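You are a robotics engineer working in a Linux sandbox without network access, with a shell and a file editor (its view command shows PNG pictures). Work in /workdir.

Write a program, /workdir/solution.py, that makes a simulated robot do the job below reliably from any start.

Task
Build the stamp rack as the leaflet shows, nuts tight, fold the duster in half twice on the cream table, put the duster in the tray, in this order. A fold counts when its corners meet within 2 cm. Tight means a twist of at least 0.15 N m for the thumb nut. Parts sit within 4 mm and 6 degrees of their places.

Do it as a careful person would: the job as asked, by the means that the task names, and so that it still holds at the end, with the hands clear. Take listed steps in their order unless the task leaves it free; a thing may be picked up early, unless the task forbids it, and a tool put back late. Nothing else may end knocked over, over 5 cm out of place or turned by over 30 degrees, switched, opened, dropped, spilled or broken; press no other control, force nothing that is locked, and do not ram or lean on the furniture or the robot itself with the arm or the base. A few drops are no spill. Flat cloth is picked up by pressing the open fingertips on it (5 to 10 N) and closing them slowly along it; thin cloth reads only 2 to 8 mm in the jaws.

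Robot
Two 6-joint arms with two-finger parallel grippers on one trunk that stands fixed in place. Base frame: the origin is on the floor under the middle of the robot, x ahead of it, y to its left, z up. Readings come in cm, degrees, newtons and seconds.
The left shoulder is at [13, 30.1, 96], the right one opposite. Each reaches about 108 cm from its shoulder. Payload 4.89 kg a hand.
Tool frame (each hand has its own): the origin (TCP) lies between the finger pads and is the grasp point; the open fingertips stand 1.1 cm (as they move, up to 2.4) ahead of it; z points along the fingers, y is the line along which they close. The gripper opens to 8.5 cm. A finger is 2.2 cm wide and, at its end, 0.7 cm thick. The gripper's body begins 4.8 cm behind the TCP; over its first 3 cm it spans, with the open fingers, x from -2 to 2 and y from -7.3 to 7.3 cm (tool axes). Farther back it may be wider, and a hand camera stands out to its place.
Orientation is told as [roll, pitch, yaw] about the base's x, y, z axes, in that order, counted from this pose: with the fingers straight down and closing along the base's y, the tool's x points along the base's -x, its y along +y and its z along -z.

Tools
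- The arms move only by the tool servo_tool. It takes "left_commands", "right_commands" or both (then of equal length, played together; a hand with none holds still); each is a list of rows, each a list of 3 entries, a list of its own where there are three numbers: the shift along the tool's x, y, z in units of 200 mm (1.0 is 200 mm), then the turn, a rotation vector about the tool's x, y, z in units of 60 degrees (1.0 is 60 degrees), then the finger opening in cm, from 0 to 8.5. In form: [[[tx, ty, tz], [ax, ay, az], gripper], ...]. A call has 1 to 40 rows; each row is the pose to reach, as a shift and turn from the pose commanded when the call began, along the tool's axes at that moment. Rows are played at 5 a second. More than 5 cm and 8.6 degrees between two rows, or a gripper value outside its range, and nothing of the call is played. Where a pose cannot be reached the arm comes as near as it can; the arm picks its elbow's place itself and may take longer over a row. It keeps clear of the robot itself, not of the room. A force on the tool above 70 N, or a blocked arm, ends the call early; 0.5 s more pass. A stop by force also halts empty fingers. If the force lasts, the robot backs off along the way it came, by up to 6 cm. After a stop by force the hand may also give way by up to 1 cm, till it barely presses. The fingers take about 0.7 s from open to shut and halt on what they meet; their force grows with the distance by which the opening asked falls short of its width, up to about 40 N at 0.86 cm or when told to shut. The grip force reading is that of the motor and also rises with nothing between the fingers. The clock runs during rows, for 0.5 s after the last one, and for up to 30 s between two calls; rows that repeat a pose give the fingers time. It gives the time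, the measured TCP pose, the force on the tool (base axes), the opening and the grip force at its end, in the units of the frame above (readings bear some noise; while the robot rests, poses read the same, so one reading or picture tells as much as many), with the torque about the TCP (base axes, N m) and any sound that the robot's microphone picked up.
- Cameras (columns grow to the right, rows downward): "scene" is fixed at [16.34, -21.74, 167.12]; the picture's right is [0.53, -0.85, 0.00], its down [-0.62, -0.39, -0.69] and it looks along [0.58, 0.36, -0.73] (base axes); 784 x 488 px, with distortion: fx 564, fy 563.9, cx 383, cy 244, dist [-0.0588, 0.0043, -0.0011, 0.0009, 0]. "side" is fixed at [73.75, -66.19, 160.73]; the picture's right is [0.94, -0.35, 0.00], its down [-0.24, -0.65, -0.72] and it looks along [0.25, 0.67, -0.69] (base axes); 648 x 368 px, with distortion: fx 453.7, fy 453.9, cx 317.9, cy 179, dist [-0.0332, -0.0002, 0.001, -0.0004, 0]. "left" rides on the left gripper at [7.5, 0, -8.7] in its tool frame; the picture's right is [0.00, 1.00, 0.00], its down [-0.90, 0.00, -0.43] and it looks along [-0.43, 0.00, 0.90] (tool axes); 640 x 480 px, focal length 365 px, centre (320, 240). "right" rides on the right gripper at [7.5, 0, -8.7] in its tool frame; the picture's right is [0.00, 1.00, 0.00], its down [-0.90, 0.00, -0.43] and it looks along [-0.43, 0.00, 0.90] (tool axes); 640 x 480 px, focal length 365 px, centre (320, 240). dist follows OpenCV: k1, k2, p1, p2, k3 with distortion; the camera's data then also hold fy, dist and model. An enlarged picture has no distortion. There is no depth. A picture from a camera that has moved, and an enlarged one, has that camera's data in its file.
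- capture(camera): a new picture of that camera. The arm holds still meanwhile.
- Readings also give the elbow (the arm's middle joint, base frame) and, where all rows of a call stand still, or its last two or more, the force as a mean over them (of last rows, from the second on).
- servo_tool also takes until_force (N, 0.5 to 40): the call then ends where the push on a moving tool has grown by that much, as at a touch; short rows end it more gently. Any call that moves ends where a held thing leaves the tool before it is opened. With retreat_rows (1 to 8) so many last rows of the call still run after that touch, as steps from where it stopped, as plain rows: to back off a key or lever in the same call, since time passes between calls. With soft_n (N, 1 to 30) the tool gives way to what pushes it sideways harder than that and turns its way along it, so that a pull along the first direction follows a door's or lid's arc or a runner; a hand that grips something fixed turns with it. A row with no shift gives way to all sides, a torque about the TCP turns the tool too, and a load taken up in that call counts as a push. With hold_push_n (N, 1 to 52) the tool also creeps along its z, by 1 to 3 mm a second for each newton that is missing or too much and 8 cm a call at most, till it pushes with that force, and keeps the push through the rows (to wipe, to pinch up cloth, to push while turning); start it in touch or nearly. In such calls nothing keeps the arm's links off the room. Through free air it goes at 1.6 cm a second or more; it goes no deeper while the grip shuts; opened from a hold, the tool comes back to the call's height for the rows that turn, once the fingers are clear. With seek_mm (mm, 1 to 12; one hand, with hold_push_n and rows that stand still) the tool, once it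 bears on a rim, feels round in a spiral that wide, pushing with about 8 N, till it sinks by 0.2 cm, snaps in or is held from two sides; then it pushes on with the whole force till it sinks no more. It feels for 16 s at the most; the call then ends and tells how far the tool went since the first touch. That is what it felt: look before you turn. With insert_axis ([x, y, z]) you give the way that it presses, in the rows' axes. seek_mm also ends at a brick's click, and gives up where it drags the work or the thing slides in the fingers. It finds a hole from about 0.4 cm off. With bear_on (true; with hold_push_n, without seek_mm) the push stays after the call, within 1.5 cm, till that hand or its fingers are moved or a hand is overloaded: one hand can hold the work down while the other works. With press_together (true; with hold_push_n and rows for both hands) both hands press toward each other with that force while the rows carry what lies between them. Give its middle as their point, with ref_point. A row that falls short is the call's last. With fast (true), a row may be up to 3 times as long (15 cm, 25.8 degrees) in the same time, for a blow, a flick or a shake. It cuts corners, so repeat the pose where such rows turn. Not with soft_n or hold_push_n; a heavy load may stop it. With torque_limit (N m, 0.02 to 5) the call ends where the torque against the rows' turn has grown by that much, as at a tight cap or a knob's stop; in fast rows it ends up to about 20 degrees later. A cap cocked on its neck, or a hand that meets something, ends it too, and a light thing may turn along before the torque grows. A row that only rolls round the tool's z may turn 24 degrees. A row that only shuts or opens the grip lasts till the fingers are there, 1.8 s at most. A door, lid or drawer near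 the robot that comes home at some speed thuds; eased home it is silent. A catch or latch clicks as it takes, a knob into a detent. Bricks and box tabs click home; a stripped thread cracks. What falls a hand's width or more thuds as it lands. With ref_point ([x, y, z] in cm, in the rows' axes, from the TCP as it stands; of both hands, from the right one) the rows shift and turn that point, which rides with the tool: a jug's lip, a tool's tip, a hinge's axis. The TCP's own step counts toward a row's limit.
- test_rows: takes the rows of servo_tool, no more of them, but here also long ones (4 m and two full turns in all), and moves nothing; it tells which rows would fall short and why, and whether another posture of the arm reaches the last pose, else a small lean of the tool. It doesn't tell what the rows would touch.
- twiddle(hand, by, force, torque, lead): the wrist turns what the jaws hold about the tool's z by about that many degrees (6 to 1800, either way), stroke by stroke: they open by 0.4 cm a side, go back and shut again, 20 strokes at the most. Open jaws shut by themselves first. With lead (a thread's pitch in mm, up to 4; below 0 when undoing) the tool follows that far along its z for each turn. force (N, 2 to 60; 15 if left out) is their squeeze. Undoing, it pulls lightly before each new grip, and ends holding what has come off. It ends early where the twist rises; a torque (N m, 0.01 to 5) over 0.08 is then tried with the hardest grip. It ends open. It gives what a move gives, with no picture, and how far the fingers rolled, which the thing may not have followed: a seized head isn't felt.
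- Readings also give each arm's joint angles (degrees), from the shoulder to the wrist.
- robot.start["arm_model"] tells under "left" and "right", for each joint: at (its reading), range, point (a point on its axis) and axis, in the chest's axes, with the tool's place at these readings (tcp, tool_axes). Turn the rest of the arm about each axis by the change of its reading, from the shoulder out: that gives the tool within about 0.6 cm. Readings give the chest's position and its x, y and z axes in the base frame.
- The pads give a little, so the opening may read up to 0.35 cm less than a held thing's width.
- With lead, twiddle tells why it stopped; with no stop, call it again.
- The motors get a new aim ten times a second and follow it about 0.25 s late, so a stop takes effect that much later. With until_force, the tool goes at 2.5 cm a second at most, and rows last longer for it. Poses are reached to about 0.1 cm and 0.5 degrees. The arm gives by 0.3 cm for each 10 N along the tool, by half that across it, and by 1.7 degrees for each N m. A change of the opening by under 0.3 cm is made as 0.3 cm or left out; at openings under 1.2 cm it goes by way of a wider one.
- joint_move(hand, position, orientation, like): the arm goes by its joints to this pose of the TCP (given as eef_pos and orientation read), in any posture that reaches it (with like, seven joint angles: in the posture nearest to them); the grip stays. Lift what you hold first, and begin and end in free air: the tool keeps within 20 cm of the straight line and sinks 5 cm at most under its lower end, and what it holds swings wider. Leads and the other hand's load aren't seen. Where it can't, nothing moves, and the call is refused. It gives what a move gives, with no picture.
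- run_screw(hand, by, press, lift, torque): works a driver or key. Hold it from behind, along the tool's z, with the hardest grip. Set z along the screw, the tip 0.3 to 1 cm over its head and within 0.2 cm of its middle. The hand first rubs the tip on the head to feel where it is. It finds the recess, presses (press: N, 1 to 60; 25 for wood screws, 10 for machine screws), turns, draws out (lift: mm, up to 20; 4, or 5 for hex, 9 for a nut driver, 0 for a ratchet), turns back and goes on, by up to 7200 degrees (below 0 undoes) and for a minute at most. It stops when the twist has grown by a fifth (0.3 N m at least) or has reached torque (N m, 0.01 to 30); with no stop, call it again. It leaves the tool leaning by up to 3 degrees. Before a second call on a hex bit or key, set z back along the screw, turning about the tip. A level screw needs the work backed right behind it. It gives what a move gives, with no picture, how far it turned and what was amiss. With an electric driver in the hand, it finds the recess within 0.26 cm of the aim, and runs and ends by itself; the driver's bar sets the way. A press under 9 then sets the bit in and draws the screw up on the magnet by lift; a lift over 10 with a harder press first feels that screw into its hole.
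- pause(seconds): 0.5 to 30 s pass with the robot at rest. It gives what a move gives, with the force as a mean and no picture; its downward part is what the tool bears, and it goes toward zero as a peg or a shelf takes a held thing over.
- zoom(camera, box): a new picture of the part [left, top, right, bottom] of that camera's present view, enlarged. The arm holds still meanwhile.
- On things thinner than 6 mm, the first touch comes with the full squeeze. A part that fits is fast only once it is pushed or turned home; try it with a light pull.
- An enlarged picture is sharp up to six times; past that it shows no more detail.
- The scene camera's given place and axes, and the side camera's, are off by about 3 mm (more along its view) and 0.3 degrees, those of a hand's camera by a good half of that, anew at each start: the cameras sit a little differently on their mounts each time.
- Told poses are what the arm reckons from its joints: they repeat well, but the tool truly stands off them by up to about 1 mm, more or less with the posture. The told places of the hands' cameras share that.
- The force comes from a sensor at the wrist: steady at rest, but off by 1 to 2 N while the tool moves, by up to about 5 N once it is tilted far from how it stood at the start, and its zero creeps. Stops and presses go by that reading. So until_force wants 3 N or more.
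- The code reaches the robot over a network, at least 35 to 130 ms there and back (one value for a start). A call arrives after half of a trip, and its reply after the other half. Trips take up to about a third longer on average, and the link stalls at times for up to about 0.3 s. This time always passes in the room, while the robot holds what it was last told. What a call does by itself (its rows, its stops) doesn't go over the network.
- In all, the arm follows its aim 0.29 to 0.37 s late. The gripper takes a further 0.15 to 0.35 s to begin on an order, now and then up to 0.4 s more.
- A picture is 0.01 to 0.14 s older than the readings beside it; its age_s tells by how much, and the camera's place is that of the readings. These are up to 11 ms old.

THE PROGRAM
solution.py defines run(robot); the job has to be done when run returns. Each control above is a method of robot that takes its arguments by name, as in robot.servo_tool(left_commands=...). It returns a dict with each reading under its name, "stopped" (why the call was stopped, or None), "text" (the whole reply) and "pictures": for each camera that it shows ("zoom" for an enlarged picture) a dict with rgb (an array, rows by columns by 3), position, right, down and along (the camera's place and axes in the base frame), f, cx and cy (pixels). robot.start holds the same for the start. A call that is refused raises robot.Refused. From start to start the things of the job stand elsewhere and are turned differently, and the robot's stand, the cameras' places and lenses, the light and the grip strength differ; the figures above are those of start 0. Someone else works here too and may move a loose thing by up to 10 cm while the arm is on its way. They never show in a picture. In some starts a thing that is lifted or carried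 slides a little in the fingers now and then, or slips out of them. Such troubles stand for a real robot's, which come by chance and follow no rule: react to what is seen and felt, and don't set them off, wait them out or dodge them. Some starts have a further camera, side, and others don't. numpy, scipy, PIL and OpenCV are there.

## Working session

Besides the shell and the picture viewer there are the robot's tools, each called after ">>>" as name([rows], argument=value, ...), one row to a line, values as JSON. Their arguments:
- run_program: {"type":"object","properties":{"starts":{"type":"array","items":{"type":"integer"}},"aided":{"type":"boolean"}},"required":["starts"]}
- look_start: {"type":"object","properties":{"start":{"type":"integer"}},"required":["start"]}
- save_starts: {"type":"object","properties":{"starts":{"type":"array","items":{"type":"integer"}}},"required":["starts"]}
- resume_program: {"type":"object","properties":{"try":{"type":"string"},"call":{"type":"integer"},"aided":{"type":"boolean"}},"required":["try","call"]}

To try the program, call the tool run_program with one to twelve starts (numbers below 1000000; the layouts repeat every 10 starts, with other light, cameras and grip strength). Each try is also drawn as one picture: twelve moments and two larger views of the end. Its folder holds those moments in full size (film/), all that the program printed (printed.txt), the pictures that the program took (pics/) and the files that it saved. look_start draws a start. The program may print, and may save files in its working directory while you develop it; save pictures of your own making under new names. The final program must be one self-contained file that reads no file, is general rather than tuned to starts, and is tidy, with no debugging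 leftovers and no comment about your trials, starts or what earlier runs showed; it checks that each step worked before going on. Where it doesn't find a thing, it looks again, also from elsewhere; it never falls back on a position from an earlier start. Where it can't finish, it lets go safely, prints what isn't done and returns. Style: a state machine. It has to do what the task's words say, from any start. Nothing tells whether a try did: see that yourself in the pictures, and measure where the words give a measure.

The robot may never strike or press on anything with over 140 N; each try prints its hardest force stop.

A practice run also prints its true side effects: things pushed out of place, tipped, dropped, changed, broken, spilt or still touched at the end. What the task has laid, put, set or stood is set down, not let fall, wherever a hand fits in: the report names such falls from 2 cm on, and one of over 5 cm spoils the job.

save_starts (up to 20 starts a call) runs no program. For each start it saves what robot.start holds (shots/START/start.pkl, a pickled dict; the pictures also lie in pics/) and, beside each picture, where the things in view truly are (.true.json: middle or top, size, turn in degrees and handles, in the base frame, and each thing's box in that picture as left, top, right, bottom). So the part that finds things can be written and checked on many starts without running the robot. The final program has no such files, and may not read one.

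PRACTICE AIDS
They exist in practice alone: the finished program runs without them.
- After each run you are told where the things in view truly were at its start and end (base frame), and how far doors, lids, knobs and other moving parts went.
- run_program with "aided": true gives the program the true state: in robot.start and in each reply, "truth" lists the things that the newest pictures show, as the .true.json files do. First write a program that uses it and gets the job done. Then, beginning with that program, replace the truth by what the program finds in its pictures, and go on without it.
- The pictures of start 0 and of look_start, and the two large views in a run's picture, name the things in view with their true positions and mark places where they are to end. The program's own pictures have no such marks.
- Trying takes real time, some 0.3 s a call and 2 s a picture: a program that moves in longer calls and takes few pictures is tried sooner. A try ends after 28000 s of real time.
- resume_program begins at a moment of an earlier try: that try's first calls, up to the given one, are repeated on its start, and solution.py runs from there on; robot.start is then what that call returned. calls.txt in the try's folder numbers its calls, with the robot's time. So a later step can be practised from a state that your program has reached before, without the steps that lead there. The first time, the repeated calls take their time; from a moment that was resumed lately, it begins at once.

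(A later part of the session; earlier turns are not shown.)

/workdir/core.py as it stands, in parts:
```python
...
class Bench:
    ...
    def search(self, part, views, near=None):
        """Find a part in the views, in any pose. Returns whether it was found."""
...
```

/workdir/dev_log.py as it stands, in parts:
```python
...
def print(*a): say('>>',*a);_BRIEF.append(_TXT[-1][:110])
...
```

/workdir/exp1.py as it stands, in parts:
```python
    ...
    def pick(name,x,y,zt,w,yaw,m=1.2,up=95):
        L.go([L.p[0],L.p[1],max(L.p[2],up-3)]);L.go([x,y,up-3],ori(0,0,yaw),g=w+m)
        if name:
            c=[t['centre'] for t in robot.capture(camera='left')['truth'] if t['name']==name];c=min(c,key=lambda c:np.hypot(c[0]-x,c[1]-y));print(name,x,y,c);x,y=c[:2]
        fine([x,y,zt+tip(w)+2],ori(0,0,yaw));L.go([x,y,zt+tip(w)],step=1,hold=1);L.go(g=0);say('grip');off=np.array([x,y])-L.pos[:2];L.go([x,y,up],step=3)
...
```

>>> run_program(starts=[90,91,92,93,94,95,96,97,98,99], aided=true)

```text
start 90: the program ran to its end; ended at 340 s after 154 calls; force stops 0; side effects: none; picture: runs/030_start90/film.png
truly, at the start (base frame, cm): stamp rack base middle [90.7, 48.0, 75.1], turned -90.0 degrees; small ink pad middle [90.5, 68.0, 74.8], turned -90.0 degrees; rack post middle [81.5, 69.0, 80.0], turned -90.0 degrees; rack post middle [81.5, 51.0, 80.0], turned -90.0 degrees; slotted bar middle [67.5, 60.0, 76.9], turned -90.0 degrees; round stamp middle [80.5, 60.0, 78.5], turned -90.0 degrees; round stamp middle [73.7, 43.9, 76.9], turned -76.0 degrees; round stamp middle [80.5, 64.6, 78.5], turned -90.0 degrees; thumb nut middle [62.2, 51.2, 74.7], turned -169.0 degrees; stamp knob middle [87.6, 62.7, 75.1], turned -34.0 degrees;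 stamp knob middle [74.0, 60.0, 76.7], turned 90.0 degrees; stamp knob middle [76.1, 52.8, 76.7], turned -120.0 degrees; duster middle [82.4, 24.0, 75.9], its own corners [[76.5, 17.2, 74.1], [73.1, 26.1, 75.0], [86.7, 27.1, 74.1], [90.4, 15.4, 74.1]], 32% lying open; cream table top [98.5, 29.0, 74.0], turned -90.0 degrees; duster tray top [82.2, -10.0, 74.4], turned -65.0 degrees; stamp parts board middle [74.5, 60.0, 75.3], turned -90.0 degrees
truly, at the end (base frame, cm): stamp rack base middle [90.7, 48.0, 75.1], turned -90.0 degrees; small ink pad middle [90.5, 68.0, 74.8], turned -90.0 degrees; rack post middle [81.5, 69.0, 80.0], turned -90.0 degrees; rack post middle [81.5, 51.0, 80.0], turned -90.0 degrees; slotted bar middle [67.5, 60.0, 76.9], turned -90.0 degrees; round stamp middle [80.5, 60.0, 78.5], turned -90.0 degrees; round stamp middle [66.5, 83.8, 76.9], turned -169.0 degrees; round stamp middle [80.5, 64.6, 78.5], turned -90.0 degrees; thumb nut middle [62.2, 51.2, 74.7], turned -169.0 degrees; stamp knob middle [87.6, 62.7, 75.1], turned -34.0 degrees; stamp knob middle [74.0, 60.0, 76.7], turned 90.0 degrees; stamp knob middle [76.1, 52.8, 76.7], turned -120.0 degrees; duster middle [81.5, -10.0, 75.1], its own corners [[79.2, -15.5, 76.5], [79.8, -19.9, 75.0], [80.1, -19.5, 74.5], [81.7, -14.4, 78.4]], 25% lying open; cream table top [98.5, 29.0, 74.0], turned -90.0 degrees; duster tray top [82.2, -10.0, 74.4], turned -65.0 degrees; stamp parts board middle [74.5, 60.0, 75.3], turned -90.0 degrees
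[82 176s] >> view2 653 35.2x20.9 [14.8 15.4 32.3 35.6 36.4 37.8]
[98 214s] >> view0 854 35.4x24.6 [23.5 24.8 34.3 35.2 41.5 43.1]
[114 255s] >> fold1 426 35.7x12.4 [ 0.5  0.7 35.  35.1 35.4 35.5]
[120 269s] >> end 2 2.20 0.23
[132 291s] >> end 2 0.00 0.36
[139 305s] >> fold2 207 17.3x12.5 [0.4 3.1 3.3 3.8 5.6 5.9]
[145 318s] >> end 4 2.20 0.72
[154 340s] >> tray 202 17.5x12.6 [0.7 3.3 4.6 4.7 6.6 6.7]
[154 340s] >> END real 728 pics 44

start 91: the program ran to its end; ended at 515 s after 255 calls; force stops 0; side effects: duster is still touched; picture: runs/030_start91/film.png
truly, at the start (base frame, cm): stamp rack base middle [95.4, 47.2, 75.1], turned -90.0 degrees; small ink pad middle [97.6, 65.9, 74.8], turned -70.0 degrees; rack post middle [86.5, 64.0, 80.0], turned -90.0 degrees; rack post middle [86.5, 46.0, 80.0], turned -90.0 degrees; slotted bar middle [72.5, 55.0, 76.9], turned -90.0 degrees; round stamp middle [85.5, 55.0, 78.5], turned -90.0 degrees; round stamp middle [78.8, 63.8, 78.5], turned 44.0 degrees; round stamp middle [85.5, 59.6, 78.5], turned -90.0 degrees; thumb nut middle [74.1, 39.8, 74.7], turned 69.0 degrees; thumb nut middle [85.4, 39.1, 74.7], turned -44.0 degrees; stamp knob middle [97.0, 71.2, 75.1], turned 21.0 degrees; stamp knob middle [79.0, 55.0, 76.7], turned 90.0 degrees; stamp knob middle [65.2, 52.0, 75.1], turned -142.0 degrees; duster middle [83.2, 11.2, 75.8], its own corners [[77.2, 2.0, 74.1], [75.5, 13.2, 75.9], [88.6, 15.6, 74.1], [93.4, 7.1, 74.4]], 29% lying open; cream table top [103.5, 24.0, 74.0], turned -90.0 degrees; duster tray top [81.7, -15.4, 74.4], turned -84.0 degrees
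truly, at the end (base frame, cm): stamp rack base middle [95.4, 47.2, 75.1], turned -90.0 degrees; small ink pad middle [97.6, 65.9, 74.8], turned -70.0 degrees; rack post middle [86.5, 64.0, 80.0], turned -90.0 degrees; rack post middle [86.5, 46.0, 80.0], turned -90.0 degrees; slotted bar middle [72.5, 55.0, 76.9], turned -90.0 degrees; round stamp middle [85.5, 55.0, 78.5], turned -90.0 degrees; round stamp middle [78.8, 63.8, 78.5], turned 44.0 degrees; round stamp middle [85.5, 59.6, 78.5], turned -90.0 degrees; thumb nut middle [71.5, 79.1, 74.7], turned -13.0 degrees; thumb nut middle [75.5, 79.1, 74.7], turned -137.0 degrees; stamp knob middle [97.0, 71.2, 75.1], turned 21.0 degrees; stamp knob middle [79.0, 55.0, 76.7], turned 90.0 degrees; stamp knob middle [65.2, 52.0, 75.1], turned -142.0 degrees; duster middle [74.7, 14.6, 118.6], its own corners [[75.5, 9.2, 131.8], [75.0, 9.9, 104.5], [79.0, 17.5, 101.0], [77.5, 15.4, 133.1]], 10% lying open; cream table top [103.5, 24.0, 74.0], turned -90.0 degrees; duster tray top [81.7, -15.4, 74.4], turned -84.0 degrees
[105 210s] >> the hand cannot get at the duster there
[107 212s] >> view0 698 35.4x21.8 [12.7 19.1 31.7 34.9 35.7 39. ]
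[107 212s] >> the hand cannot get at the duster there
[109 214s] >> view1 697 35.4x21.8 [12.7 19.1 31.7 34.9 35.7 39. ]
[125 257s] >> view2 685 34.9x20.8 [15.3 15.6 31.5 34.8 35.8 37.3]
[141 295s] >> view0 735 35.5x21.7 [17.7 20.3 32.4 35.4 38.6 39. ]
[157 334s] >> view1 748 35.6x21.8 [18.6 19.9 33.2 34.  38.5 39. ]
[255 515s] >> LIMIT
[255 515s] >> END real 1303 pics 80

start 92: the program ran to its end; ended at 240 s after 116 calls; force stops 0; side effects: none; picture: runs/030_start92/film.png
truly, at the start (base frame, cm): stamp rack base middle [94.9, 41.6, 75.1], turned -91.0 degrees; small ink pad middle [89.6, 62.4, 74.8], turned -101.0 degrees; rack post middle [81.5, 64.0, 80.0], turned -90.0 degrees; rack post middle [81.5, 46.0, 80.0], turned -90.0 degrees; slotted bar middle [67.5, 55.0, 76.9], turned -90.0 degrees; round stamp middle [80.5, 55.0, 78.5], turned -90.0 degrees; round stamp middle [86.8, 53.0, 75.4], turned -180.0 degrees; round stamp middle [80.5, 59.6, 78.5], turned -90.0 degrees; thumb nut middle [71.3, 68.7, 75.2], turned 179.0 degrees; thumb nut middle [88.4, 72.0, 74.7], turned -73.0 degrees; stamp knob middle [76.8, 43.4, 76.7], turned 3.0 degrees; stamp knob middle [74.0, 55.0, 76.7], turned 90.0 degrees; stamp knob middle [60.2, 53.9, 75.1], turned 81.0 degrees; duster middle [86.0, 9.7, 76.0], its own corners [[78.9, 2.6, 74.1], [79.4, 14.1, 76.5], [92.1, 12.5, 74.1], [92.6, 1.4, 74.2]], 29% lying open; cream table top [98.5, 24.0, 74.0], turned -90.0 degrees; duster tray top [77.7, -13.9, 74.4], turned -51.0 degrees
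truly, at the end (base frame, cm): stamp rack base middle [94.9, 41.6, 75.1], turned -91.0 degrees; small ink pad middle [89.6, 62.4, 74.8], turned -101.0 degrees; rack post middle [81.5, 64.0, 80.0], turned -90.0 degrees; rack post middle [81.5, 46.0, 80.0], turned -90.0 degrees; slotted bar middle [67.5, 55.0, 76.9], turned -90.0 degrees; round stamp middle [80.5, 55.0, 78.5], turned -90.0 degrees; round stamp middle [86.8, 53.0, 75.4], turned -180.0 degrees; round stamp middle [80.5, 59.6, 78.5], turned -90.0 degrees; thumb nut middle [71.3, 68.7, 75.2], turned 179.0 degrees; thumb nut middle [88.4, 72.0, 74.7], turned -73.0 degrees; stamp knob middle [76.8, 43.4, 76.7], turned 3.0 degrees; stamp knob middle [74.0, 55.0, 76.7], turned 90.0 degrees; stamp knob middle [60.2, 53.9, 75.1], turned 81.0 degrees; duster middle [76.6, -13.7, 74.9], its own corners [[78.6, -24.5, 74.5], [77.1, -23.6, 74.7], [77.1, -23.1, 74.5], [77.2, -23.7, 75.5]], 27% lying open; cream table top [98.5, 24.0, 74.0], turned -90.0 degrees; duster tray top [77.8, -13.8, 74.4], turned -52.0 degrees
[72 143s] >> view2 838 35.6x24.6 [24.3 24.4 34.3 35.2 41.7 43.2]
[88 183s] >> fold1 423 35.7x12.3 [ 0.1  0.7 35.2 35.2 35.3 35.3]
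[94 197s] >> end 2 1.30 0.61
[101 210s] >> fold2 212 18.2x12.5 [0.7 1.6 1.7 1.9 2.  2.2]
[107 223s] >> end 4 1.30 1.02
[116 240s] >> tray 217 18.4x12.6 [0.5 0.8 1.2 1.8 1.9 2.1]
[116 240s] >> END real 510 pics 37

start 93: the program ran to its end; ended at 482 s after 245 calls; force stops 0; side effects: duster is still touched; picture: runs/030_start93/film.png
truly, at the start (base frame, cm): stamp rack base middle [98.6, 39.3, 75.1], turned -97.0 degrees; small ink pad middle [95.9, 57.0, 74.8], turned -95.0 degrees; rack post middle [86.5, 59.0, 80.0], turned -90.0 degrees; rack post middle [86.5, 41.0, 80.0], turned -90.0 degrees; slotted bar middle [72.5, 50.0, 76.9], turned -90.0 degrees; round stamp middle [85.5, 50.0, 78.5], turned -90.0 degrees; round stamp middle [75.9, 35.8, 76.9], turned -66.0 degrees; round stamp middle [85.5, 54.6, 78.5], turned -90.0 degrees; thumb nut middle [88.6, 34.5, 74.7], turned 10.0 degrees; thumb nut middle [79.2, 63.9, 75.2], turned -6.0 degrees; stamp knob middle [82.5, 31.0, 75.1], turned 129.0 degrees; stamp knob middle [79.0, 50.0, 76.7], turned 90.0 degrees; stamp knob middle [94.5, 63.5, 75.1], turned 15.0 degrees; duster middle [92.5, 12.8, 75.7], its own corners [[87.4, 2.7, 74.1], [84.5, 14.2, 76.2], [95.0, 18.3, 74.1], [104.7, 8.1, 74.5]], 36% lying open; cream table top [103.5, 19.0, 74.0], turned -90.0 degrees; duster tray top [85.1, -16.9, 74.4], turned -79.0 degrees
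truly, at the end (base frame, cm): stamp rack base middle [98.6, 39.3, 75.1], turned -97.0 degrees; small ink pad middle [95.9, 57.0, 74.8], turned -95.0 degrees; rack post middle [86.5, 59.0, 80.0], turned -90.0 degrees; rack post middle [86.5, 41.0, 80.0], turned -90.0 degrees; slotted bar middle [72.5, 50.0, 76.9], turned -90.0 degrees; round stamp middle [85.5, 50.0, 78.5], turned -90.0 degrees; round stamp middle [71.9, 74.6, 76.9], turned -157.0 degrees; round stamp middle [85.5, 54.6, 78.5], turned -90.0 degrees; thumb nut middle [75.5, 74.0, 74.7], turned -72.0 degrees; thumb nut middle [79.2, 63.9, 75.2], turned -6.0 degrees; stamp knob middle [79.5, 73.9, 75.1], turned 127.0 degrees; stamp knob middle [79.0, 50.0, 76.7], turned 90.0 degrees; stamp knob middle [94.5, 63.5, 75.1], turned 15.0 degrees; duster middle [76.2, 7.4, 123.6], its own corners [[83.4, 13.5, 124.8], [80.6, 11.3, 126.9], [81.3, 9.7, 129.6], [76.5, 13.9, 121.1]], 12% lying open; cream table top [103.5, 19.0, 74.0], turned -90.0 degrees; duster tray top [85.1, -16.7, 74.4], turned -79.0 degrees
[71 136s] >> the doubled duster does not show its two free corners
[76 147s] >> view1 366 37.7x16.8 [12.6 15.2 18.6 20.7 32.4 39.2]
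[181 356s] >> view2 710 36.9x21.3 [18.3 20.1 33.  35.5 37.1 41.2]
[197 397s] >> fold1 428 36.2x12.4 [ 1.1  1.6 34.3 35.2 35.5 36.4]
[203 411s] >> end 2 2.20 1.05
[209 421s] >> the hand stopped on its way (out of reach)
[211 425s] >> view0 219 18.1x12.8 [1.  1.5 1.6 1.7 2.  2.1]
[245 482s] >> LIMIT
[245 482s] >> END real 1316 pics 75

start 94: the program ran to its end; ended at 517 s after 241 calls; force stops 0; side effects: duster is still touched; picture: runs/030_start94/film.png
truly, at the start (base frame, cm): stamp rack base middle [95.8, 41.4, 75.1], turned -93.0 degrees; small ink pad middle [98.2, 61.9, 74.8], turned -83.0 degrees; rack post middle [86.5, 59.0, 80.0], turned -90.0 degrees; rack post middle [86.5, 41.0, 80.0], turned -90.0 degrees; slotted bar middle [72.5, 50.0, 76.9], turned -90.0 degrees; round stamp middle [85.5, 50.0, 78.5], turned -90.0 degrees; round stamp middle [99.4, 65.4, 76.4], turned 156.0 degrees; round stamp middle [85.5, 54.6, 78.5], turned -90.0 degrees; thumb nut middle [82.4, 41.0, 76.3], turned 107.0 degrees; thumb nut middle [64.9, 44.5, 74.7], turned -92.0 degrees; stamp knob middle [87.4, 36.5, 75.1], turned -120.0 degrees; stamp knob middle [79.0, 50.0, 76.7], turned 90.0 degrees; stamp knob middle [72.8, 29.5, 75.2], turned -137.0 degrees; duster middle [86.4, 9.7, 75.6], its own corners [[81.6, 0.6, 74.1], [77.9, 10.7, 74.1], [91.4, 14.9, 74.1], [97.9, 7.7, 74.4]], 33% lying open; cream table top [103.5, 19.0, 74.0], turned -90.0 degrees; duster tray top [86.6, -19.5, 74.4], turned -107.0 degrees
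truly, at the end (base frame, cm): stamp rack base middle [95.8, 41.4, 75.1], turned -93.0 degrees; small ink pad middle [98.2, 61.9, 74.8], turned -83.0 degrees; rack post middle [86.5, 59.0, 80.0], turned -90.0 degrees; rack post middle [86.5, 41.0, 80.0], turned -90.0 degrees; slotted bar middle [72.5, 50.0, 76.9], turned -90.0 degrees; round stamp middle [85.5, 50.0, 78.5], turned -90.0 degrees; round stamp middle [99.4, 65.4, 76.4], turned 156.0 degrees; round stamp middle [85.5, 54.6, 78.5], turned -90.0 degrees; thumb nut middle [82.4, 41.0, 76.3], turned 107.0 degrees; thumb nut middle [64.9, 44.5, 74.7], turned -92.0 degrees; stamp knob middle [71.7, 73.6, 75.1], turned 139.0 degrees; stamp knob middle [79.0, 50.0, 76.7], turned 90.0 degrees; stamp knob middle [76.0, 73.3, 75.2], turned -139.0 degrees; duster middle [75.6, 9.8, 119.0], its own corners [[80.2, 11.5, 128.3], [71.5, 6.0, 101.8], [76.9, 8.5, 100.9], [79.3, 12.2, 130.7]], 9% lying open; cream table top [103.5, 19.0, 74.0], turned -90.0 degrees; duster tray top [86.6, -19.5, 74.4], turned -107.0 degrees
[110 231s] >> the hand stopped on its way (out of reach)
[112 234s] >> view0 216 19.0x12.5 [1.1 1.5 2.1 3.7 4.  4.1]
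[185 395s] >> view1 820 36.1x24.3 [22.8 23.2 33.9 35.6 39.9 43.3]
[201 438s] >> fold1 418 36.1x12.2 [ 0.7  3.3 33.3 33.6 35.1 35.5]
[207 450s] >> end 2 0.00 0.35
[213 460s] >> the hand stopped on its way (out of reach)
[215 464s] >> view2 213 17.7x12.7 [1.3 2.1 3.1 3.4 3.4 3.6]
[241 517s] >> LIMIT
[241 517s] >> END real 1303 pics 68

start 95: the program ran to its end; ended at 328 s after 154 calls; force stops 0; side effects: none; picture: runs/030_start95/film.png
truly, at the start (base frame, cm): stamp rack base middle [91.3, 39.4, 75.1], turned -89.0 degrees; small ink pad middle [92.0, 58.9, 74.8], turned -76.0 degrees; rack post middle [81.5, 59.0, 80.0], turned -90.0 degrees; rack post middle [81.5, 41.0, 80.0], turned -90.0 degrees; slotted bar middle [67.5, 50.0, 76.9], turned -90.0 degrees; round stamp middle [80.5, 50.0, 78.5], turned -90.0 degrees; round stamp middle [85.2, 36.6, 75.6], turned -54.0 degrees; round stamp middle [80.5, 54.6, 78.5], turned -90.0 degrees; thumb nut middle [73.3, 64.3, 74.7], turned 36.0 degrees; thumb nut middle [95.7, 61.8, 74.7], turned -127.0 degrees; stamp knob middle [74.6, 31.4, 75.1], turned 179.0 degrees; stamp knob middle [74.0, 50.0, 76.7], turned 90.0 degrees; stamp knob middle [90.6, 52.9, 75.1], turned 164.0 degrees; duster middle [81.3, 7.0, 75.7], its own corners [[70.6, 1.3, 74.1], [73.6, 13.3, 75.0], [87.1, 8.0, 74.1], [81.7, -0.1, 76.6]], 34% lying open; cream table top [98.5, 19.0, 74.0], turned -90.0 degrees; duster tray top [78.1, -20.2, 74.4], turned -84.0 degrees
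truly, at the end (base frame, cm): stamp rack base middle [92.1, 39.6, 75.1], turned -89.0 degrees; small ink pad middle [92.0, 58.9, 74.8], turned -76.0 degrees; rack post middle [81.5, 59.0, 80.0], turned -90.0 degrees; rack post middle [81.5, 41.0, 80.0], turned -90.0 degrees; slotted bar middle [67.5, 50.0, 76.9], turned -90.0 degrees; round stamp middle [80.5, 50.0, 78.5], turned -90.0 degrees; round stamp middle [85.1, 37.8, 75.6], turned -42.0 degrees; round stamp middle [80.5, 54.6, 78.5], turned -90.0 degrees; thumb nut middle [73.3, 64.3, 74.7], turned 36.0 degrees; thumb nut middle [95.7, 61.8, 74.7], turned -127.0 degrees; stamp knob middle [70.5, 74.0, 75.1], turned 178.0 degrees; stamp knob middle [74.0, 50.0, 76.7], turned 90.0 degrees; stamp knob middle [90.6, 52.9, 75.1], turned 164.0 degrees; duster middle [76.9, -19.4, 74.8], its own corners [[72.7, -28.3, 74.5], [72.3, -28.4, 76.3], [72.1, -27.5, 76.4], [72.8, -28.5, 74.5]], 27% lying open; cream table top [98.5, 19.0, 74.0], turned -90.0 degrees; duster tray top [78.1, -20.2, 74.4], turned -84.0 degrees
[82 169s] >> view0 686 35.9x20.4 [15.7 15.7 34.5 35.4 36.9 39.6]
[98 206s] >> view1 843 35.6x24.6 [21.8 24.7 32.9 34.9 39.4 42.7]
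[114 251s] >> fold1 425 35.8x12.3 [ 0.4  0.8 34.9 35.  35.1 35.2]
[120 264s] >> end 2 2.20 0.29
[132 285s] >> end 2 0.00 1.03
[139 299s] >> fold2 209 17.4x12.4 [0.2 1.2 1.9 2.  2.4 2.5]
[145 312s] >> end 4 2.20 0.76
[154 328s] >> tray 214 17.5x12.7 [0.2 0.9 1.8 1.9 2.1 2.3]
[154 328s] >> END real 727 pics 43

start 96: the program ran to its end; ended at 266 s after 133 calls; force stops 0; side effects: none; picture: runs/030_start96/film.png
truly, at the start (base frame, cm): stamp rack base middle [92.4, 40.3, 75.1], turned -77.0 degrees; small ink pad middle [91.9, 64.5, 74.8], turned -65.0 degrees; rack post middle [81.5, 64.0, 80.0], turned -90.0 degrees; rack post middle [81.5, 46.0, 80.0], turned -90.0 degrees; slotted bar middle [67.5, 55.0, 76.9], turned -90.0 degrees; round stamp middle [80.5, 55.0, 78.5], turned -90.0 degrees; round stamp middle [69.5, 72.3, 76.9], turned 36.0 degrees; round stamp middle [80.5, 59.6, 78.5], turned -90.0 degrees; thumb nut middle [75.0, 64.5, 76.3], turned 90.0 degrees; thumb nut middle [77.7, 35.4, 74.7], turned -25.0 degrees; stamp knob middle [76.5, 72.7, 75.1], turned 9.0 degrees; stamp knob middle [74.0, 55.0, 76.7], turned 90.0 degrees; stamp knob middle [90.6, 69.9, 75.2], turned -154.0 degrees; duster middle [83.9, 16.7, 75.8], its own corners [[79.1, 6.0, 74.1], [74.8, 15.0, 74.7], [89.9, 22.7, 74.1], [93.0, 15.7, 74.1]], 31% lying open; cream table top [98.5, 24.0, 74.0], turned -90.0 degrees; duster tray top [78.1, -15.1, 74.4], turned -103.0 degrees
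truly, at the end (base frame, cm): stamp rack base middle [92.4, 40.3, 75.1], turned -77.0 degrees; small ink pad middle [91.9, 64.5, 74.8], turned -65.0 degrees; rack post middle [81.5, 64.0, 80.0], turned -90.0 degrees; rack post middle [81.5, 46.0, 80.0], turned -90.0 degrees; slotted bar middle [67.5, 55.0, 76.9], turned -90.0 degrees; round stamp middle [80.5, 55.0, 78.5], turned -90.0 degrees; round stamp middle [69.5, 72.3, 76.9], turned 36.0 degrees; round stamp middle [80.5, 59.6, 78.5], turned -90.0 degrees; thumb nut middle [75.0, 64.5, 76.3], turned 90.0 degrees; thumb nut middle [66.5, 78.8, 74.7], turned -23.0 degrees; stamp knob middle [76.5, 72.7, 75.1], turned 9.0 degrees; stamp knob middle [74.0, 55.0, 76.7], turned 90.0 degrees; stamp knob middle [90.6, 69.9, 75.2], turned -154.0 degrees; duster middle [77.0, -15.4, 75.0], its own corners [[71.1, -22.1, 78.1], [70.5, -23.1, 75.2], [70.7, -22.8, 74.5], [72.8, -19.6, 79.0]], 24% lying open; cream table top [98.5, 24.0, 74.0], turned -90.0 degrees; duster tray top [78.1, -15.1, 74.4], turned -103.0 degrees
[77 148s] >> view1 840 35.5x24.7 [24.4 24.5 35.1 35.5 42.7 43.2]
[93 192s] >> fold1 424 35.5x12.4 [ 0.6  0.6 35.3 35.5 35.6 35.8]
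[99 204s] >> end 2 0.00 1.28
[106 218s] >> fold2 211 17.7x12.6 [0.5 0.5 0.8 4.9 5.1 5.1]
[112 230s] >> end 4 0.00 0.29
[124 250s] >> end 4 1.30 0.72
[133 266s] >> tray 199 17.3x12.6 [0.8 3.1 3.2 3.7 5.7 5.9]
[133 266s] >> END real 595 pics 40

start 97: the program ran to its end; ended at 266 s after 134 calls; force stops 0; side effects: none; picture: runs/030_start97/film.png
truly, at the start (base frame, cm): stamp rack base middle [91.1, 51.8, 75.1], turned -93.0 degrees; small ink pad middle [90.8, 69.1, 74.8], turned -94.0 degrees; rack post middle [81.5, 69.0, 80.0], turned -90.0 degrees; rack post middle [81.5, 51.0, 80.0], turned -90.0 degrees; slotted bar middle [67.5, 60.0, 76.9], turned -90.0 degrees; round stamp middle [80.5, 60.0, 78.5], turned -90.0 degrees; round stamp middle [61.3, 59.9, 76.9], turned 66.0 degrees; round stamp middle [80.5, 64.6, 78.5], turned -90.0 degrees; thumb nut middle [93.1, 76.1, 74.7], turned 141.0 degrees; thumb nut middle [82.5, 54.9, 76.3], turned 74.0 degrees; stamp knob middle [78.8, 43.3, 75.1], turned 36.0 degrees; stamp knob middle [74.0, 60.0, 76.7], turned 90.0 degrees; stamp knob middle [77.8, 77.2, 75.1], turned -104.0 degrees; duster middle [85.2, 24.9, 75.8], its own corners [[79.4, 17.8, 74.1], [76.5, 26.5, 74.6], [91.5, 30.0, 74.1], [90.5, 14.0, 74.1]], 33% lying open; cream table top [98.5, 29.0, 74.0], turned -90.0 degrees; duster tray top [80.0, -9.5, 74.4], turned -87.0 degrees
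truly, at the end (base frame, cm): stamp rack base middle [91.1, 51.8, 75.1], turned -93.0 degrees; small ink pad middle [90.8, 69.1, 74.8], turned -94.0 degrees; rack post middle [81.5, 69.0, 80.0], turned -90.0 degrees; rack post middle [81.5, 51.0, 80.0], turned -90.0 degrees; slotted bar middle [67.5, 60.0, 76.9], turned -90.0 degrees; round stamp middle [80.5, 60.0, 78.5], turned -90.0 degrees; round stamp middle [61.3, 59.9, 76.9], turned 66.0 degrees; round stamp middle [80.5, 64.6, 78.5], turned -90.0 degrees; thumb nut middle [93.1, 76.1, 74.7], turned 141.0 degrees; thumb nut middle [82.5, 54.9, 76.3], turned 74.0 degrees; stamp knob middle [66.3, 83.8, 75.1], turned 33.0 degrees; stamp knob middle [74.0, 60.0, 76.7], turned 90.0 degrees; stamp knob middle [77.8, 77.2, 75.1], turned -104.0 degrees; duster middle [80.5, -8.2, 75.0], its own corners [[75.3, -17.6, 74.5], [74.8, -15.0, 75.2], [74.0, -14.7, 74.5], [75.1, -15.1, 77.0]], 26% lying open; cream table top [98.5, 29.0, 74.0], turned -90.0 degrees; duster tray top [80.0, -9.5, 74.4], turned -87.0 degrees
[78 152s] >> view2 736 36.1x21.6 [18.5 19.1 34.6 35.4 38.5 40.9]
[94 190s] >> fold1 430 35.7x12.6 [ 1.2  1.2 35.1 35.3 35.4 35.6]
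[100 203s] >> end 2 0.00 0.35
[107 216s] >> fold2 215 18.4x12.6 [1.2 1.2 1.6 2.1 2.2 2.9]
[113 229s] >> end 4 0.00 0.35
[125 250s] >> end 4 1.30 0.41
[134 266s] >> tray 209 18.6x12.5 [1.1 1.8 2.7 2.8 3.2 3.5]
[134 266s] >> END real 580 pics 40

start 98: the program ran to its end; ended at 276 s after 133 calls; force stops 0; side effects: none; picture: runs/030_start98/film.png
truly, at the start (base frame, cm): stamp rack base middle [94.6, 53.1, 75.1], turned -90.0 degrees; small ink pad middle [90.1, 70.1, 74.8], turned -88.0 degrees; rack post middle [81.5, 74.0, 80.0], turned -90.0 degrees; rack post middle [81.5, 56.0, 80.0], turned -90.0 degrees; slotted bar middle [67.5, 65.0, 76.9], turned -90.0 degrees; round stamp middle [80.5, 65.0, 78.5], turned -90.0 degrees; round stamp middle [76.0, 50.6, 76.9], turned -86.0 degrees; round stamp middle [80.5, 69.6, 78.5], turned -90.0 degrees; thumb nut middle [91.9, 79.8, 74.7], turned -64.0 degrees; thumb nut middle [60.9, 66.4, 74.7], turned 48.0 degrees; stamp knob middle [68.1, 79.3, 75.1], turned 76.0 degrees; stamp knob middle [74.0, 65.0, 76.7], turned 90.0 degrees; stamp knob middle [84.4, 82.6, 75.1], turned -4.0 degrees; duster middle [78.7, 22.1, 76.0], its own corners [[72.4, 17.9, 74.1], [71.4, 27.4, 75.8], [83.4, 24.0, 74.1], [86.2, 13.7, 74.1]], 31% lying open; cream table top [98.5, 34.0, 74.0], turned -90.0 degrees; duster tray top [76.2, -5.1, 74.4], turned -70.0 degrees
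truly, at the end (base frame, cm): stamp rack base middle [94.6, 53.1, 75.1], turned -90.0 degrees; small ink pad middle [90.1, 70.1, 74.8], turned -88.0 degrees; rack post middle [81.5, 74.0, 80.0], turned -90.0 degrees; rack post middle [81.5, 56.0, 80.0], turned -90.0 degrees; slotted bar middle [67.5, 65.0, 76.9], turned -90.0 degrees; round stamp middle [80.5, 65.0, 78.5], turned -90.0 degrees; round stamp middle [66.3, 89.1, 76.9], turned -173.0 degrees; round stamp middle [80.5, 69.6, 78.5], turned -90.0 degrees; thumb nut middle [91.9, 79.8, 74.7], turned -64.0 degrees; thumb nut middle [60.9, 66.4, 74.7], turned 48.0 degrees; stamp knob middle [68.1, 79.3, 75.1], turned 76.0 degrees; stamp knob middle [74.0, 65.0, 76.7], turned 90.0 degrees; stamp knob middle [84.4, 82.6, 75.1], turned -4.0 degrees; duster middle [75.7, -3.1, 75.1], its own corners [[69.1, -10.8, 74.5], [71.3, -11.2, 76.2], [74.4, -12.6, 77.2], [72.7, -13.5, 74.5]], 28% lying open; cream table top [98.5, 34.0, 74.0], turned -90.0 degrees; duster tray top [76.2, -5.1, 74.4], turned -70.0 degrees
[77 154s] >> view1 839 35.5x24.5 [24.3 24.6 34.6 35.8 42.5 43.1]
[93 196s] >> fold1 423 36.2x12.1 [ 0.9  1.9 34.7 35.3 35.7 36.3]
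[99 210s] >> end 2 0.00 0.33
[111 232s] >> end 2 1.30 0.35
[118 246s] >> fold2 220 17.9x12.9 [0.9 2.4 2.8 3.2 3.3 3.7]
[124 260s] >> end 4 0.00 0.79
[133 276s] >> tray 228 18.3x14.8 [2.8 3.2 3.3 3.5 4.5 6.2]
[133 276s] >> END real 604 pics 40

start 99: the program ran to its end; ended at 466 s after 224 calls; force stops 0; side effects: duster is still touched; picture: runs/030_start99/film.png
truly, at the start (base frame, cm): stamp rack base middle [93.0, 42.6, 75.1], turned -104.0 degrees; small ink pad middle [90.2, 64.3, 74.8], turned -74.0 degrees; rack post middle [81.5, 64.0, 80.0], turned -90.0 degrees; rack post middle [81.5, 46.0, 80.0], turned -90.0 degrees; slotted bar middle [67.5, 55.0, 76.9], turned -90.0 degrees; round stamp middle [80.5, 55.0, 78.5], turned -90.0 degrees; round stamp middle [74.0, 39.4, 76.9], turned 53.0 degrees; round stamp middle [80.5, 59.6, 78.5], turned -90.0 degrees; thumb nut middle [77.6, 65.6, 76.3], turned 49.0 degrees; thumb nut middle [88.7, 73.3, 74.7], turned 46.0 degrees; stamp knob middle [81.2, 37.2, 75.1], turned 55.0 degrees; stamp knob middle [74.0, 55.0, 76.7], turned 90.0 degrees; stamp knob middle [99.5, 67.4, 75.1], turned -52.0 degrees; duster middle [86.3, 14.3, 75.4], its own corners [[81.3, 7.7, 74.1], [78.2, 16.0, 76.4], [91.7, 19.7, 74.1], [96.5, 11.2, 74.1]], 32% lying open; cream table top [98.5, 24.0, 74.0], turned -90.0 degrees; duster tray top [81.6, -14.3, 74.4], turned -73.0 degrees
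truly, at the end (base frame, cm): stamp rack base middle [93.0, 42.6, 75.1], turned -104.0 degrees; small ink pad middle [90.2, 64.3, 74.8], turned -74.0 degrees; rack post middle [81.5, 64.0, 80.0], turned -90.0 degrees; rack post middle [81.5, 46.0, 80.0], turned -90.0 degrees; slotted bar middle [67.5, 55.0, 76.9], turned -90.0 degrees; round stamp middle [80.5, 55.0, 78.5], turned -90.0 degrees; round stamp middle [66.3, 79.0, 76.9], turned -33.0 degrees; round stamp middle [80.5, 59.6, 78.5], turned -90.0 degrees; thumb nut middle [77.6, 65.6, 76.3], turned 49.0 degrees; thumb nut middle [88.7, 73.3, 74.7], turned 46.0 degrees; stamp knob middle [70.7, 78.8, 75.1], turned 59.0 degrees; stamp knob middle [74.0, 55.0, 76.7], turned 90.0 degrees; stamp knob middle [99.5, 67.4, 75.1], turned -52.0 degrees; duster middle [74.0, 22.3, 95.8], its own corners [[72.7, 39.7, 89.7], [75.7, 6.5, 82.5], [73.6, 7.3, 107.0], [73.5, 36.4, 108.2]], 29% lying open; cream table top [98.5, 24.0, 74.0], turned -90.0 degrees; duster tray top [81.6, -14.3, 74.4], turned -73.0 degrees
[66 127s] >> the doubled duster does not show its two free corners
[71 152s] >> view2 342 37.6x13.6 [ 2.9 11.1 25.1 27.2 28.9 30.9]
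[224 466s] >> LIMIT
[224 466s] >> END real 1302 pics 69
```

```bash
cd /workdir && export PYTHONPATH=$PYTHONPATH:/workdir
cat > pick.py <<'E'
# python3 pick.py run 'regex' before after  -> cs.py args for entries near matching log lines
import sys,re,glob
out=[]
for f in sorted(glob.glob(f'runs/{sys.argv[1]}*/log.txt')):
    n=0;ns=[]
    for l in open(f):
        m=re.search(r'\] #(\d+)',l)
        if m: n=int(m.group(1))
        if re.search(sys.argv[2],l): ns+=[n+int(k) for k in sys.argv[3].split(',')]
    if ns: out.append(f.split('/')[1].replace('start','')+':'+','.join(map(str,ns)))
print(' '.join(out))
E
rm -f tmp/a.png; python3 cs.py -6 $(python3 pick.py 030_start '>> fold2' -2,-1,0)
```

```text
(no output)
```

View /workdir/tmp/a.png

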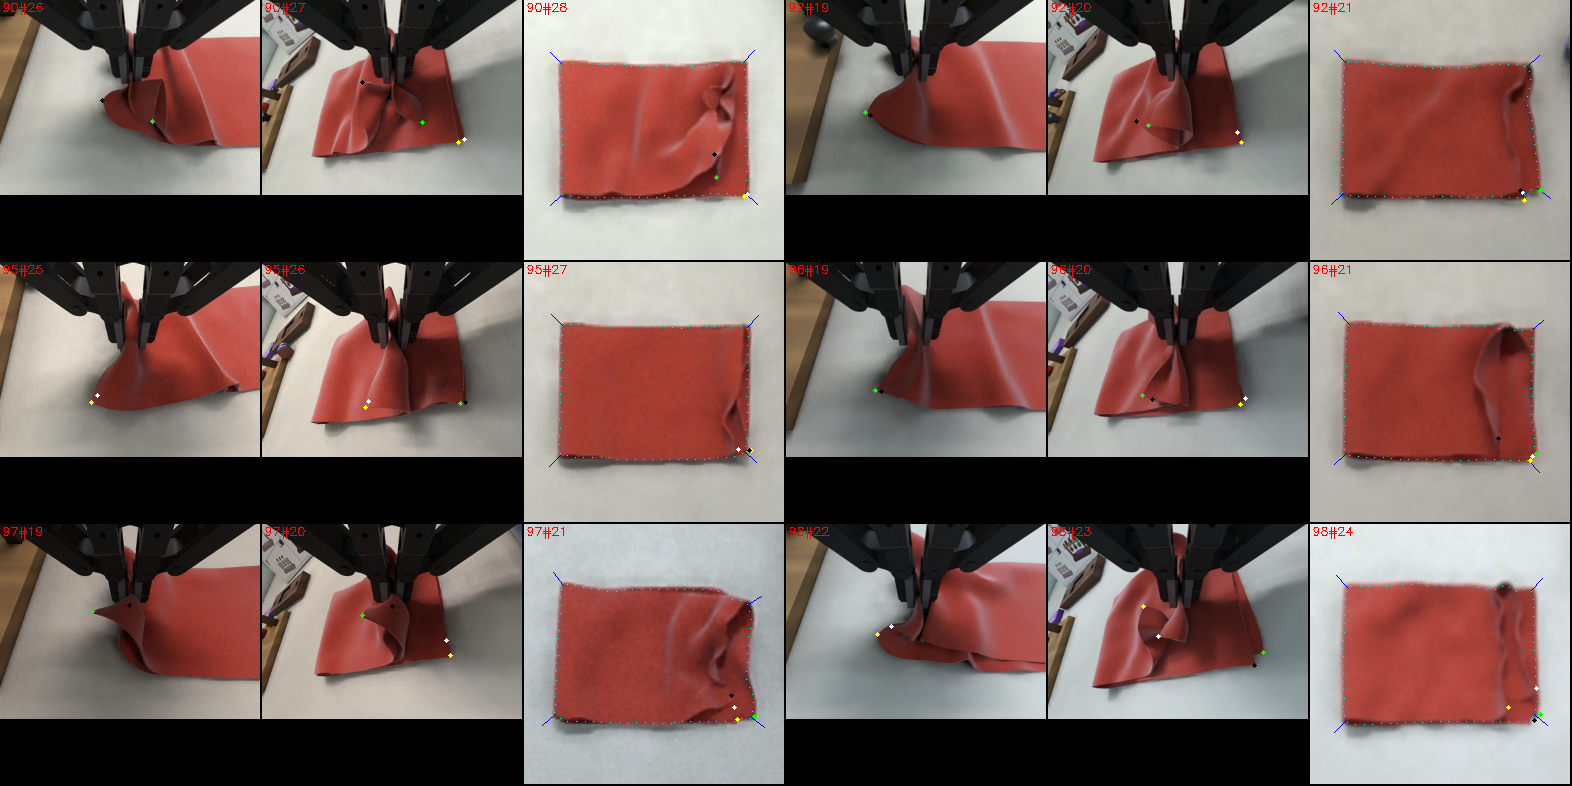

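```bash
cd /workdir && export PYTHONPATH=$PYTHONPATH:/workdir && grep -h "STATE\|tray \[" runs/030_start92/log.txt | head -2; grep -n "last\|>>" runs/030_start92/log.txt | cut -c1-100; awk -F'[][ ]' '$2>=82 && $2<=88' runs/030_start92/log.txt | cut -c1-200; grep -h "out of reach" runs/030_start9[34]/log.txt | cut -c1-250 | head -3; for s in 90 91 92 93 94 95 96 97 98 99; do echo -n "$s: "; grep -h "hangs\|hems" runs/030_start$s/log.txt | sed 's/^\[[^]]*\] //' | tr '\n' ';'; echo; done; grep -n "limits" -A8 src/40_bench.py | head -30
```

```text
[13 10s] tray [ 77.4  -13.88  74.  ] -51.47 0.46
[13 10s] STATE [74.69428555407548, 54.919197438767114, 74.0] [95.03904953347295, 41.55583709446012, 74.0] -0.39
39:[50 87s] last 22.00 2.80
54:[66 126s] last 25.00 1.20
59:[72 143s] >> view2 838 35.6x24.6 [24.3 24.4 34.3 35.2 41.7 43.2]
70:[82 168s] last 17.00 1.20
75:[88 183s] >> fold1 423 35.7x12.3 [ 0.1  0.7 35.2 35.2 35.3 35.3]
81:[94 197s] >> end 2 1.30 0.61
87:[101 210s] >> fold2 212 18.2x12.5 [0.7 1.6 1.7 1.9 2.  2.2]
93:[107 223s] >> end 4 1.30 1.02
103:[116 240s] >> tray 217 18.4x12.6 [0.5 0.8 1.2 1.8 1.9 2.1]
104:[116 240s] >> END real 510 pics 37
[82 168s] carry left 0.26 [ 0.4  0.7 -0.9] right 0.26 [ 0.  -0.6 -0.2] 
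[82 168s] last 17.00 1.20
[83 171s] carry left 0.26 [ 0.1  0.4 -0.1] right 0.26 [-0.5  0.1 -0.1] 
[84 175s] carry left 0.26 [-0.6 -0.7  1.6] right 0.26 [-0.6  0.   1. ] 
[86 179s] carry 
[88 183s] #17 area 423 35.7x12.3 ([[66.9, 40.2, 74.3], [66.2, 4.9, 74.3], [66.9, 5.0, 74.1], [67.0, 40.2, 74.2]], 0.51)
[88 183s] >> fold1 423 35.7x12.3 [ 0.1  0.7 35.2 35.2 35.3 35.3]
[208 420s] !! left hand out of reach, approached as far as the arm can: row 5 (row 5: joint 3 at its end (1 is at the shoulder); short by 1.4 cm and 0.0 degrees)
[209 421s] >> the hand stopped on its way (out of reach)
[109 229s] !! left hand out of reach, approached as far as the arm can: row 4 (row 4: joint 3 at its end (1 is at the shoulder); short by 0.8 cm and 0.0 degrees)
90: hangs [34.7, 35.9];
91: hangs ['fingers missed t', 20.9, 37.7];
92: hangs [26.9, 36.2];hems 4.69 91.80;
93: hangs [17.8, 34.6];hangs [34.8, 31.4, 31.9, 34.1, 34.9];hems 5.66 202.43;
94: hangs [29.0, 36.4];hems 5.02 112.31;hangs [20.1, 27.2, 36.1];hems 5.28 51.27;
95: hangs [33.8, 34.8];hems 6.00 95.46;
96: hangs [20.0, 35.0];hems 10.11 84.42;
97: hangs [31.4, 36.3];hems 3.81 115.89;
98: hangs [27.7, 36.0];hems 6.24 90.83;
99: hangs [18.1, 34.6];hangs [32.2, 30.7, 36.8];hems 104.90 6.61;hangs [27.0, 35.1];hems 168.19 5.53;hangs [34.7, 36.5];hems 4.31 82.50;
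70:    def limits(self):
71-        """The low and high corner of the work area: from the table's edge to the leaflet."""
72-        if self.board.pose is None:
73-            return np.array([55.0, 20.0]), np.array([100.0, 90.0])
74-        return self.board.middle[:2] + (-15.0, -48.0), self.board.middle[:2] + (28.0, 28.0)
75-
76-    def grid(self, pitch):
77:        low, high = self.limits
78-        xs, ys = np.meshgrid(*(np.arange(a, b, pitch) for a, b in zip(low, high)), indexing="ij")
79-        return np.stack([xs, ys, np.full(xs.shape, TABLE)], -1)
80-
81-    def floor(self, points, *without):
82-        """The height of the flat surface that a thing at each point would rest on."""
83-        heights = np.full(np.shape(points)[:-1], TABLE)
84-        for part in self.known(*without):
85-            if part.kind in ("board", "base", "pad") and part.tilt < 6:
```

```bash
cd /workdir; ls; wc -l src/*; cat build.py ed.py
```

```text
build.py
core.py
cs.py
dev.py
dev_a.py
dev_c.py
dev_e1.py
dev_e2.py
dev_e3.py
dev_e4.py
dev_e5.py
dev_log.py
ed.py
exp1.py
lib0.py
mont.py
pick.py
pics
runs
sh.py
shots
show_truth.py
solution.py
src
start0
tmp
vis.py
    28 src/00_head.py
   109 src/10_geom.py
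   196 src/15_shapes.py
   276 src/20_arm.py
   258 src/30_vision.py
   202 src/40_bench.py
   296 src/50_plan.py
   266 src/60_handling.py
   330 src/70_rack.py
   104 src/75_outline.py
   266 src/80_cloth.py
   148 src/85_fold.py
    61 src/90_job.py
  2540 total
import glob,sys
final='--final' in sys.argv
parts=[open(f).read().rstrip('\n') for f in sorted(glob.glob('/workdir/src/*.py'))]
core='\n\n\n'.join(parts)+'\n'
open('/workdir/core.py','w').write(core)
if final: core=''.join(l for l in core.splitlines(True) if '#DEV' not in l)
open('/workdir/solution.py','w').write(core+''.join('\n\n'+open(f).read() for f in sys.argv[1:] if not f.startswith('--')))
compile(open('/workdir/solution.py').read(),'solution.py','exec')
def sub(f,a,b,n=1):
    f=f if '/' in f or f.endswith('.py') else __import__('glob').glob(f'/workdir/src/{f}*')[0]
    s=open(f).read();assert a in s,(f,a);assert n!=1 or s.count(a)==1,('many',a);open(f,'w').write(s.replace(a,b))
def subdef(f,start,end,new):
    f=__import__('glob').glob(f'/workdir/src/{f}*')[0]
    s=open(f).read();i=s.index(start);j=s.index(end,i+1) if end else len(s);open(f,'w').write(s[:i]+new+s[j:])
```

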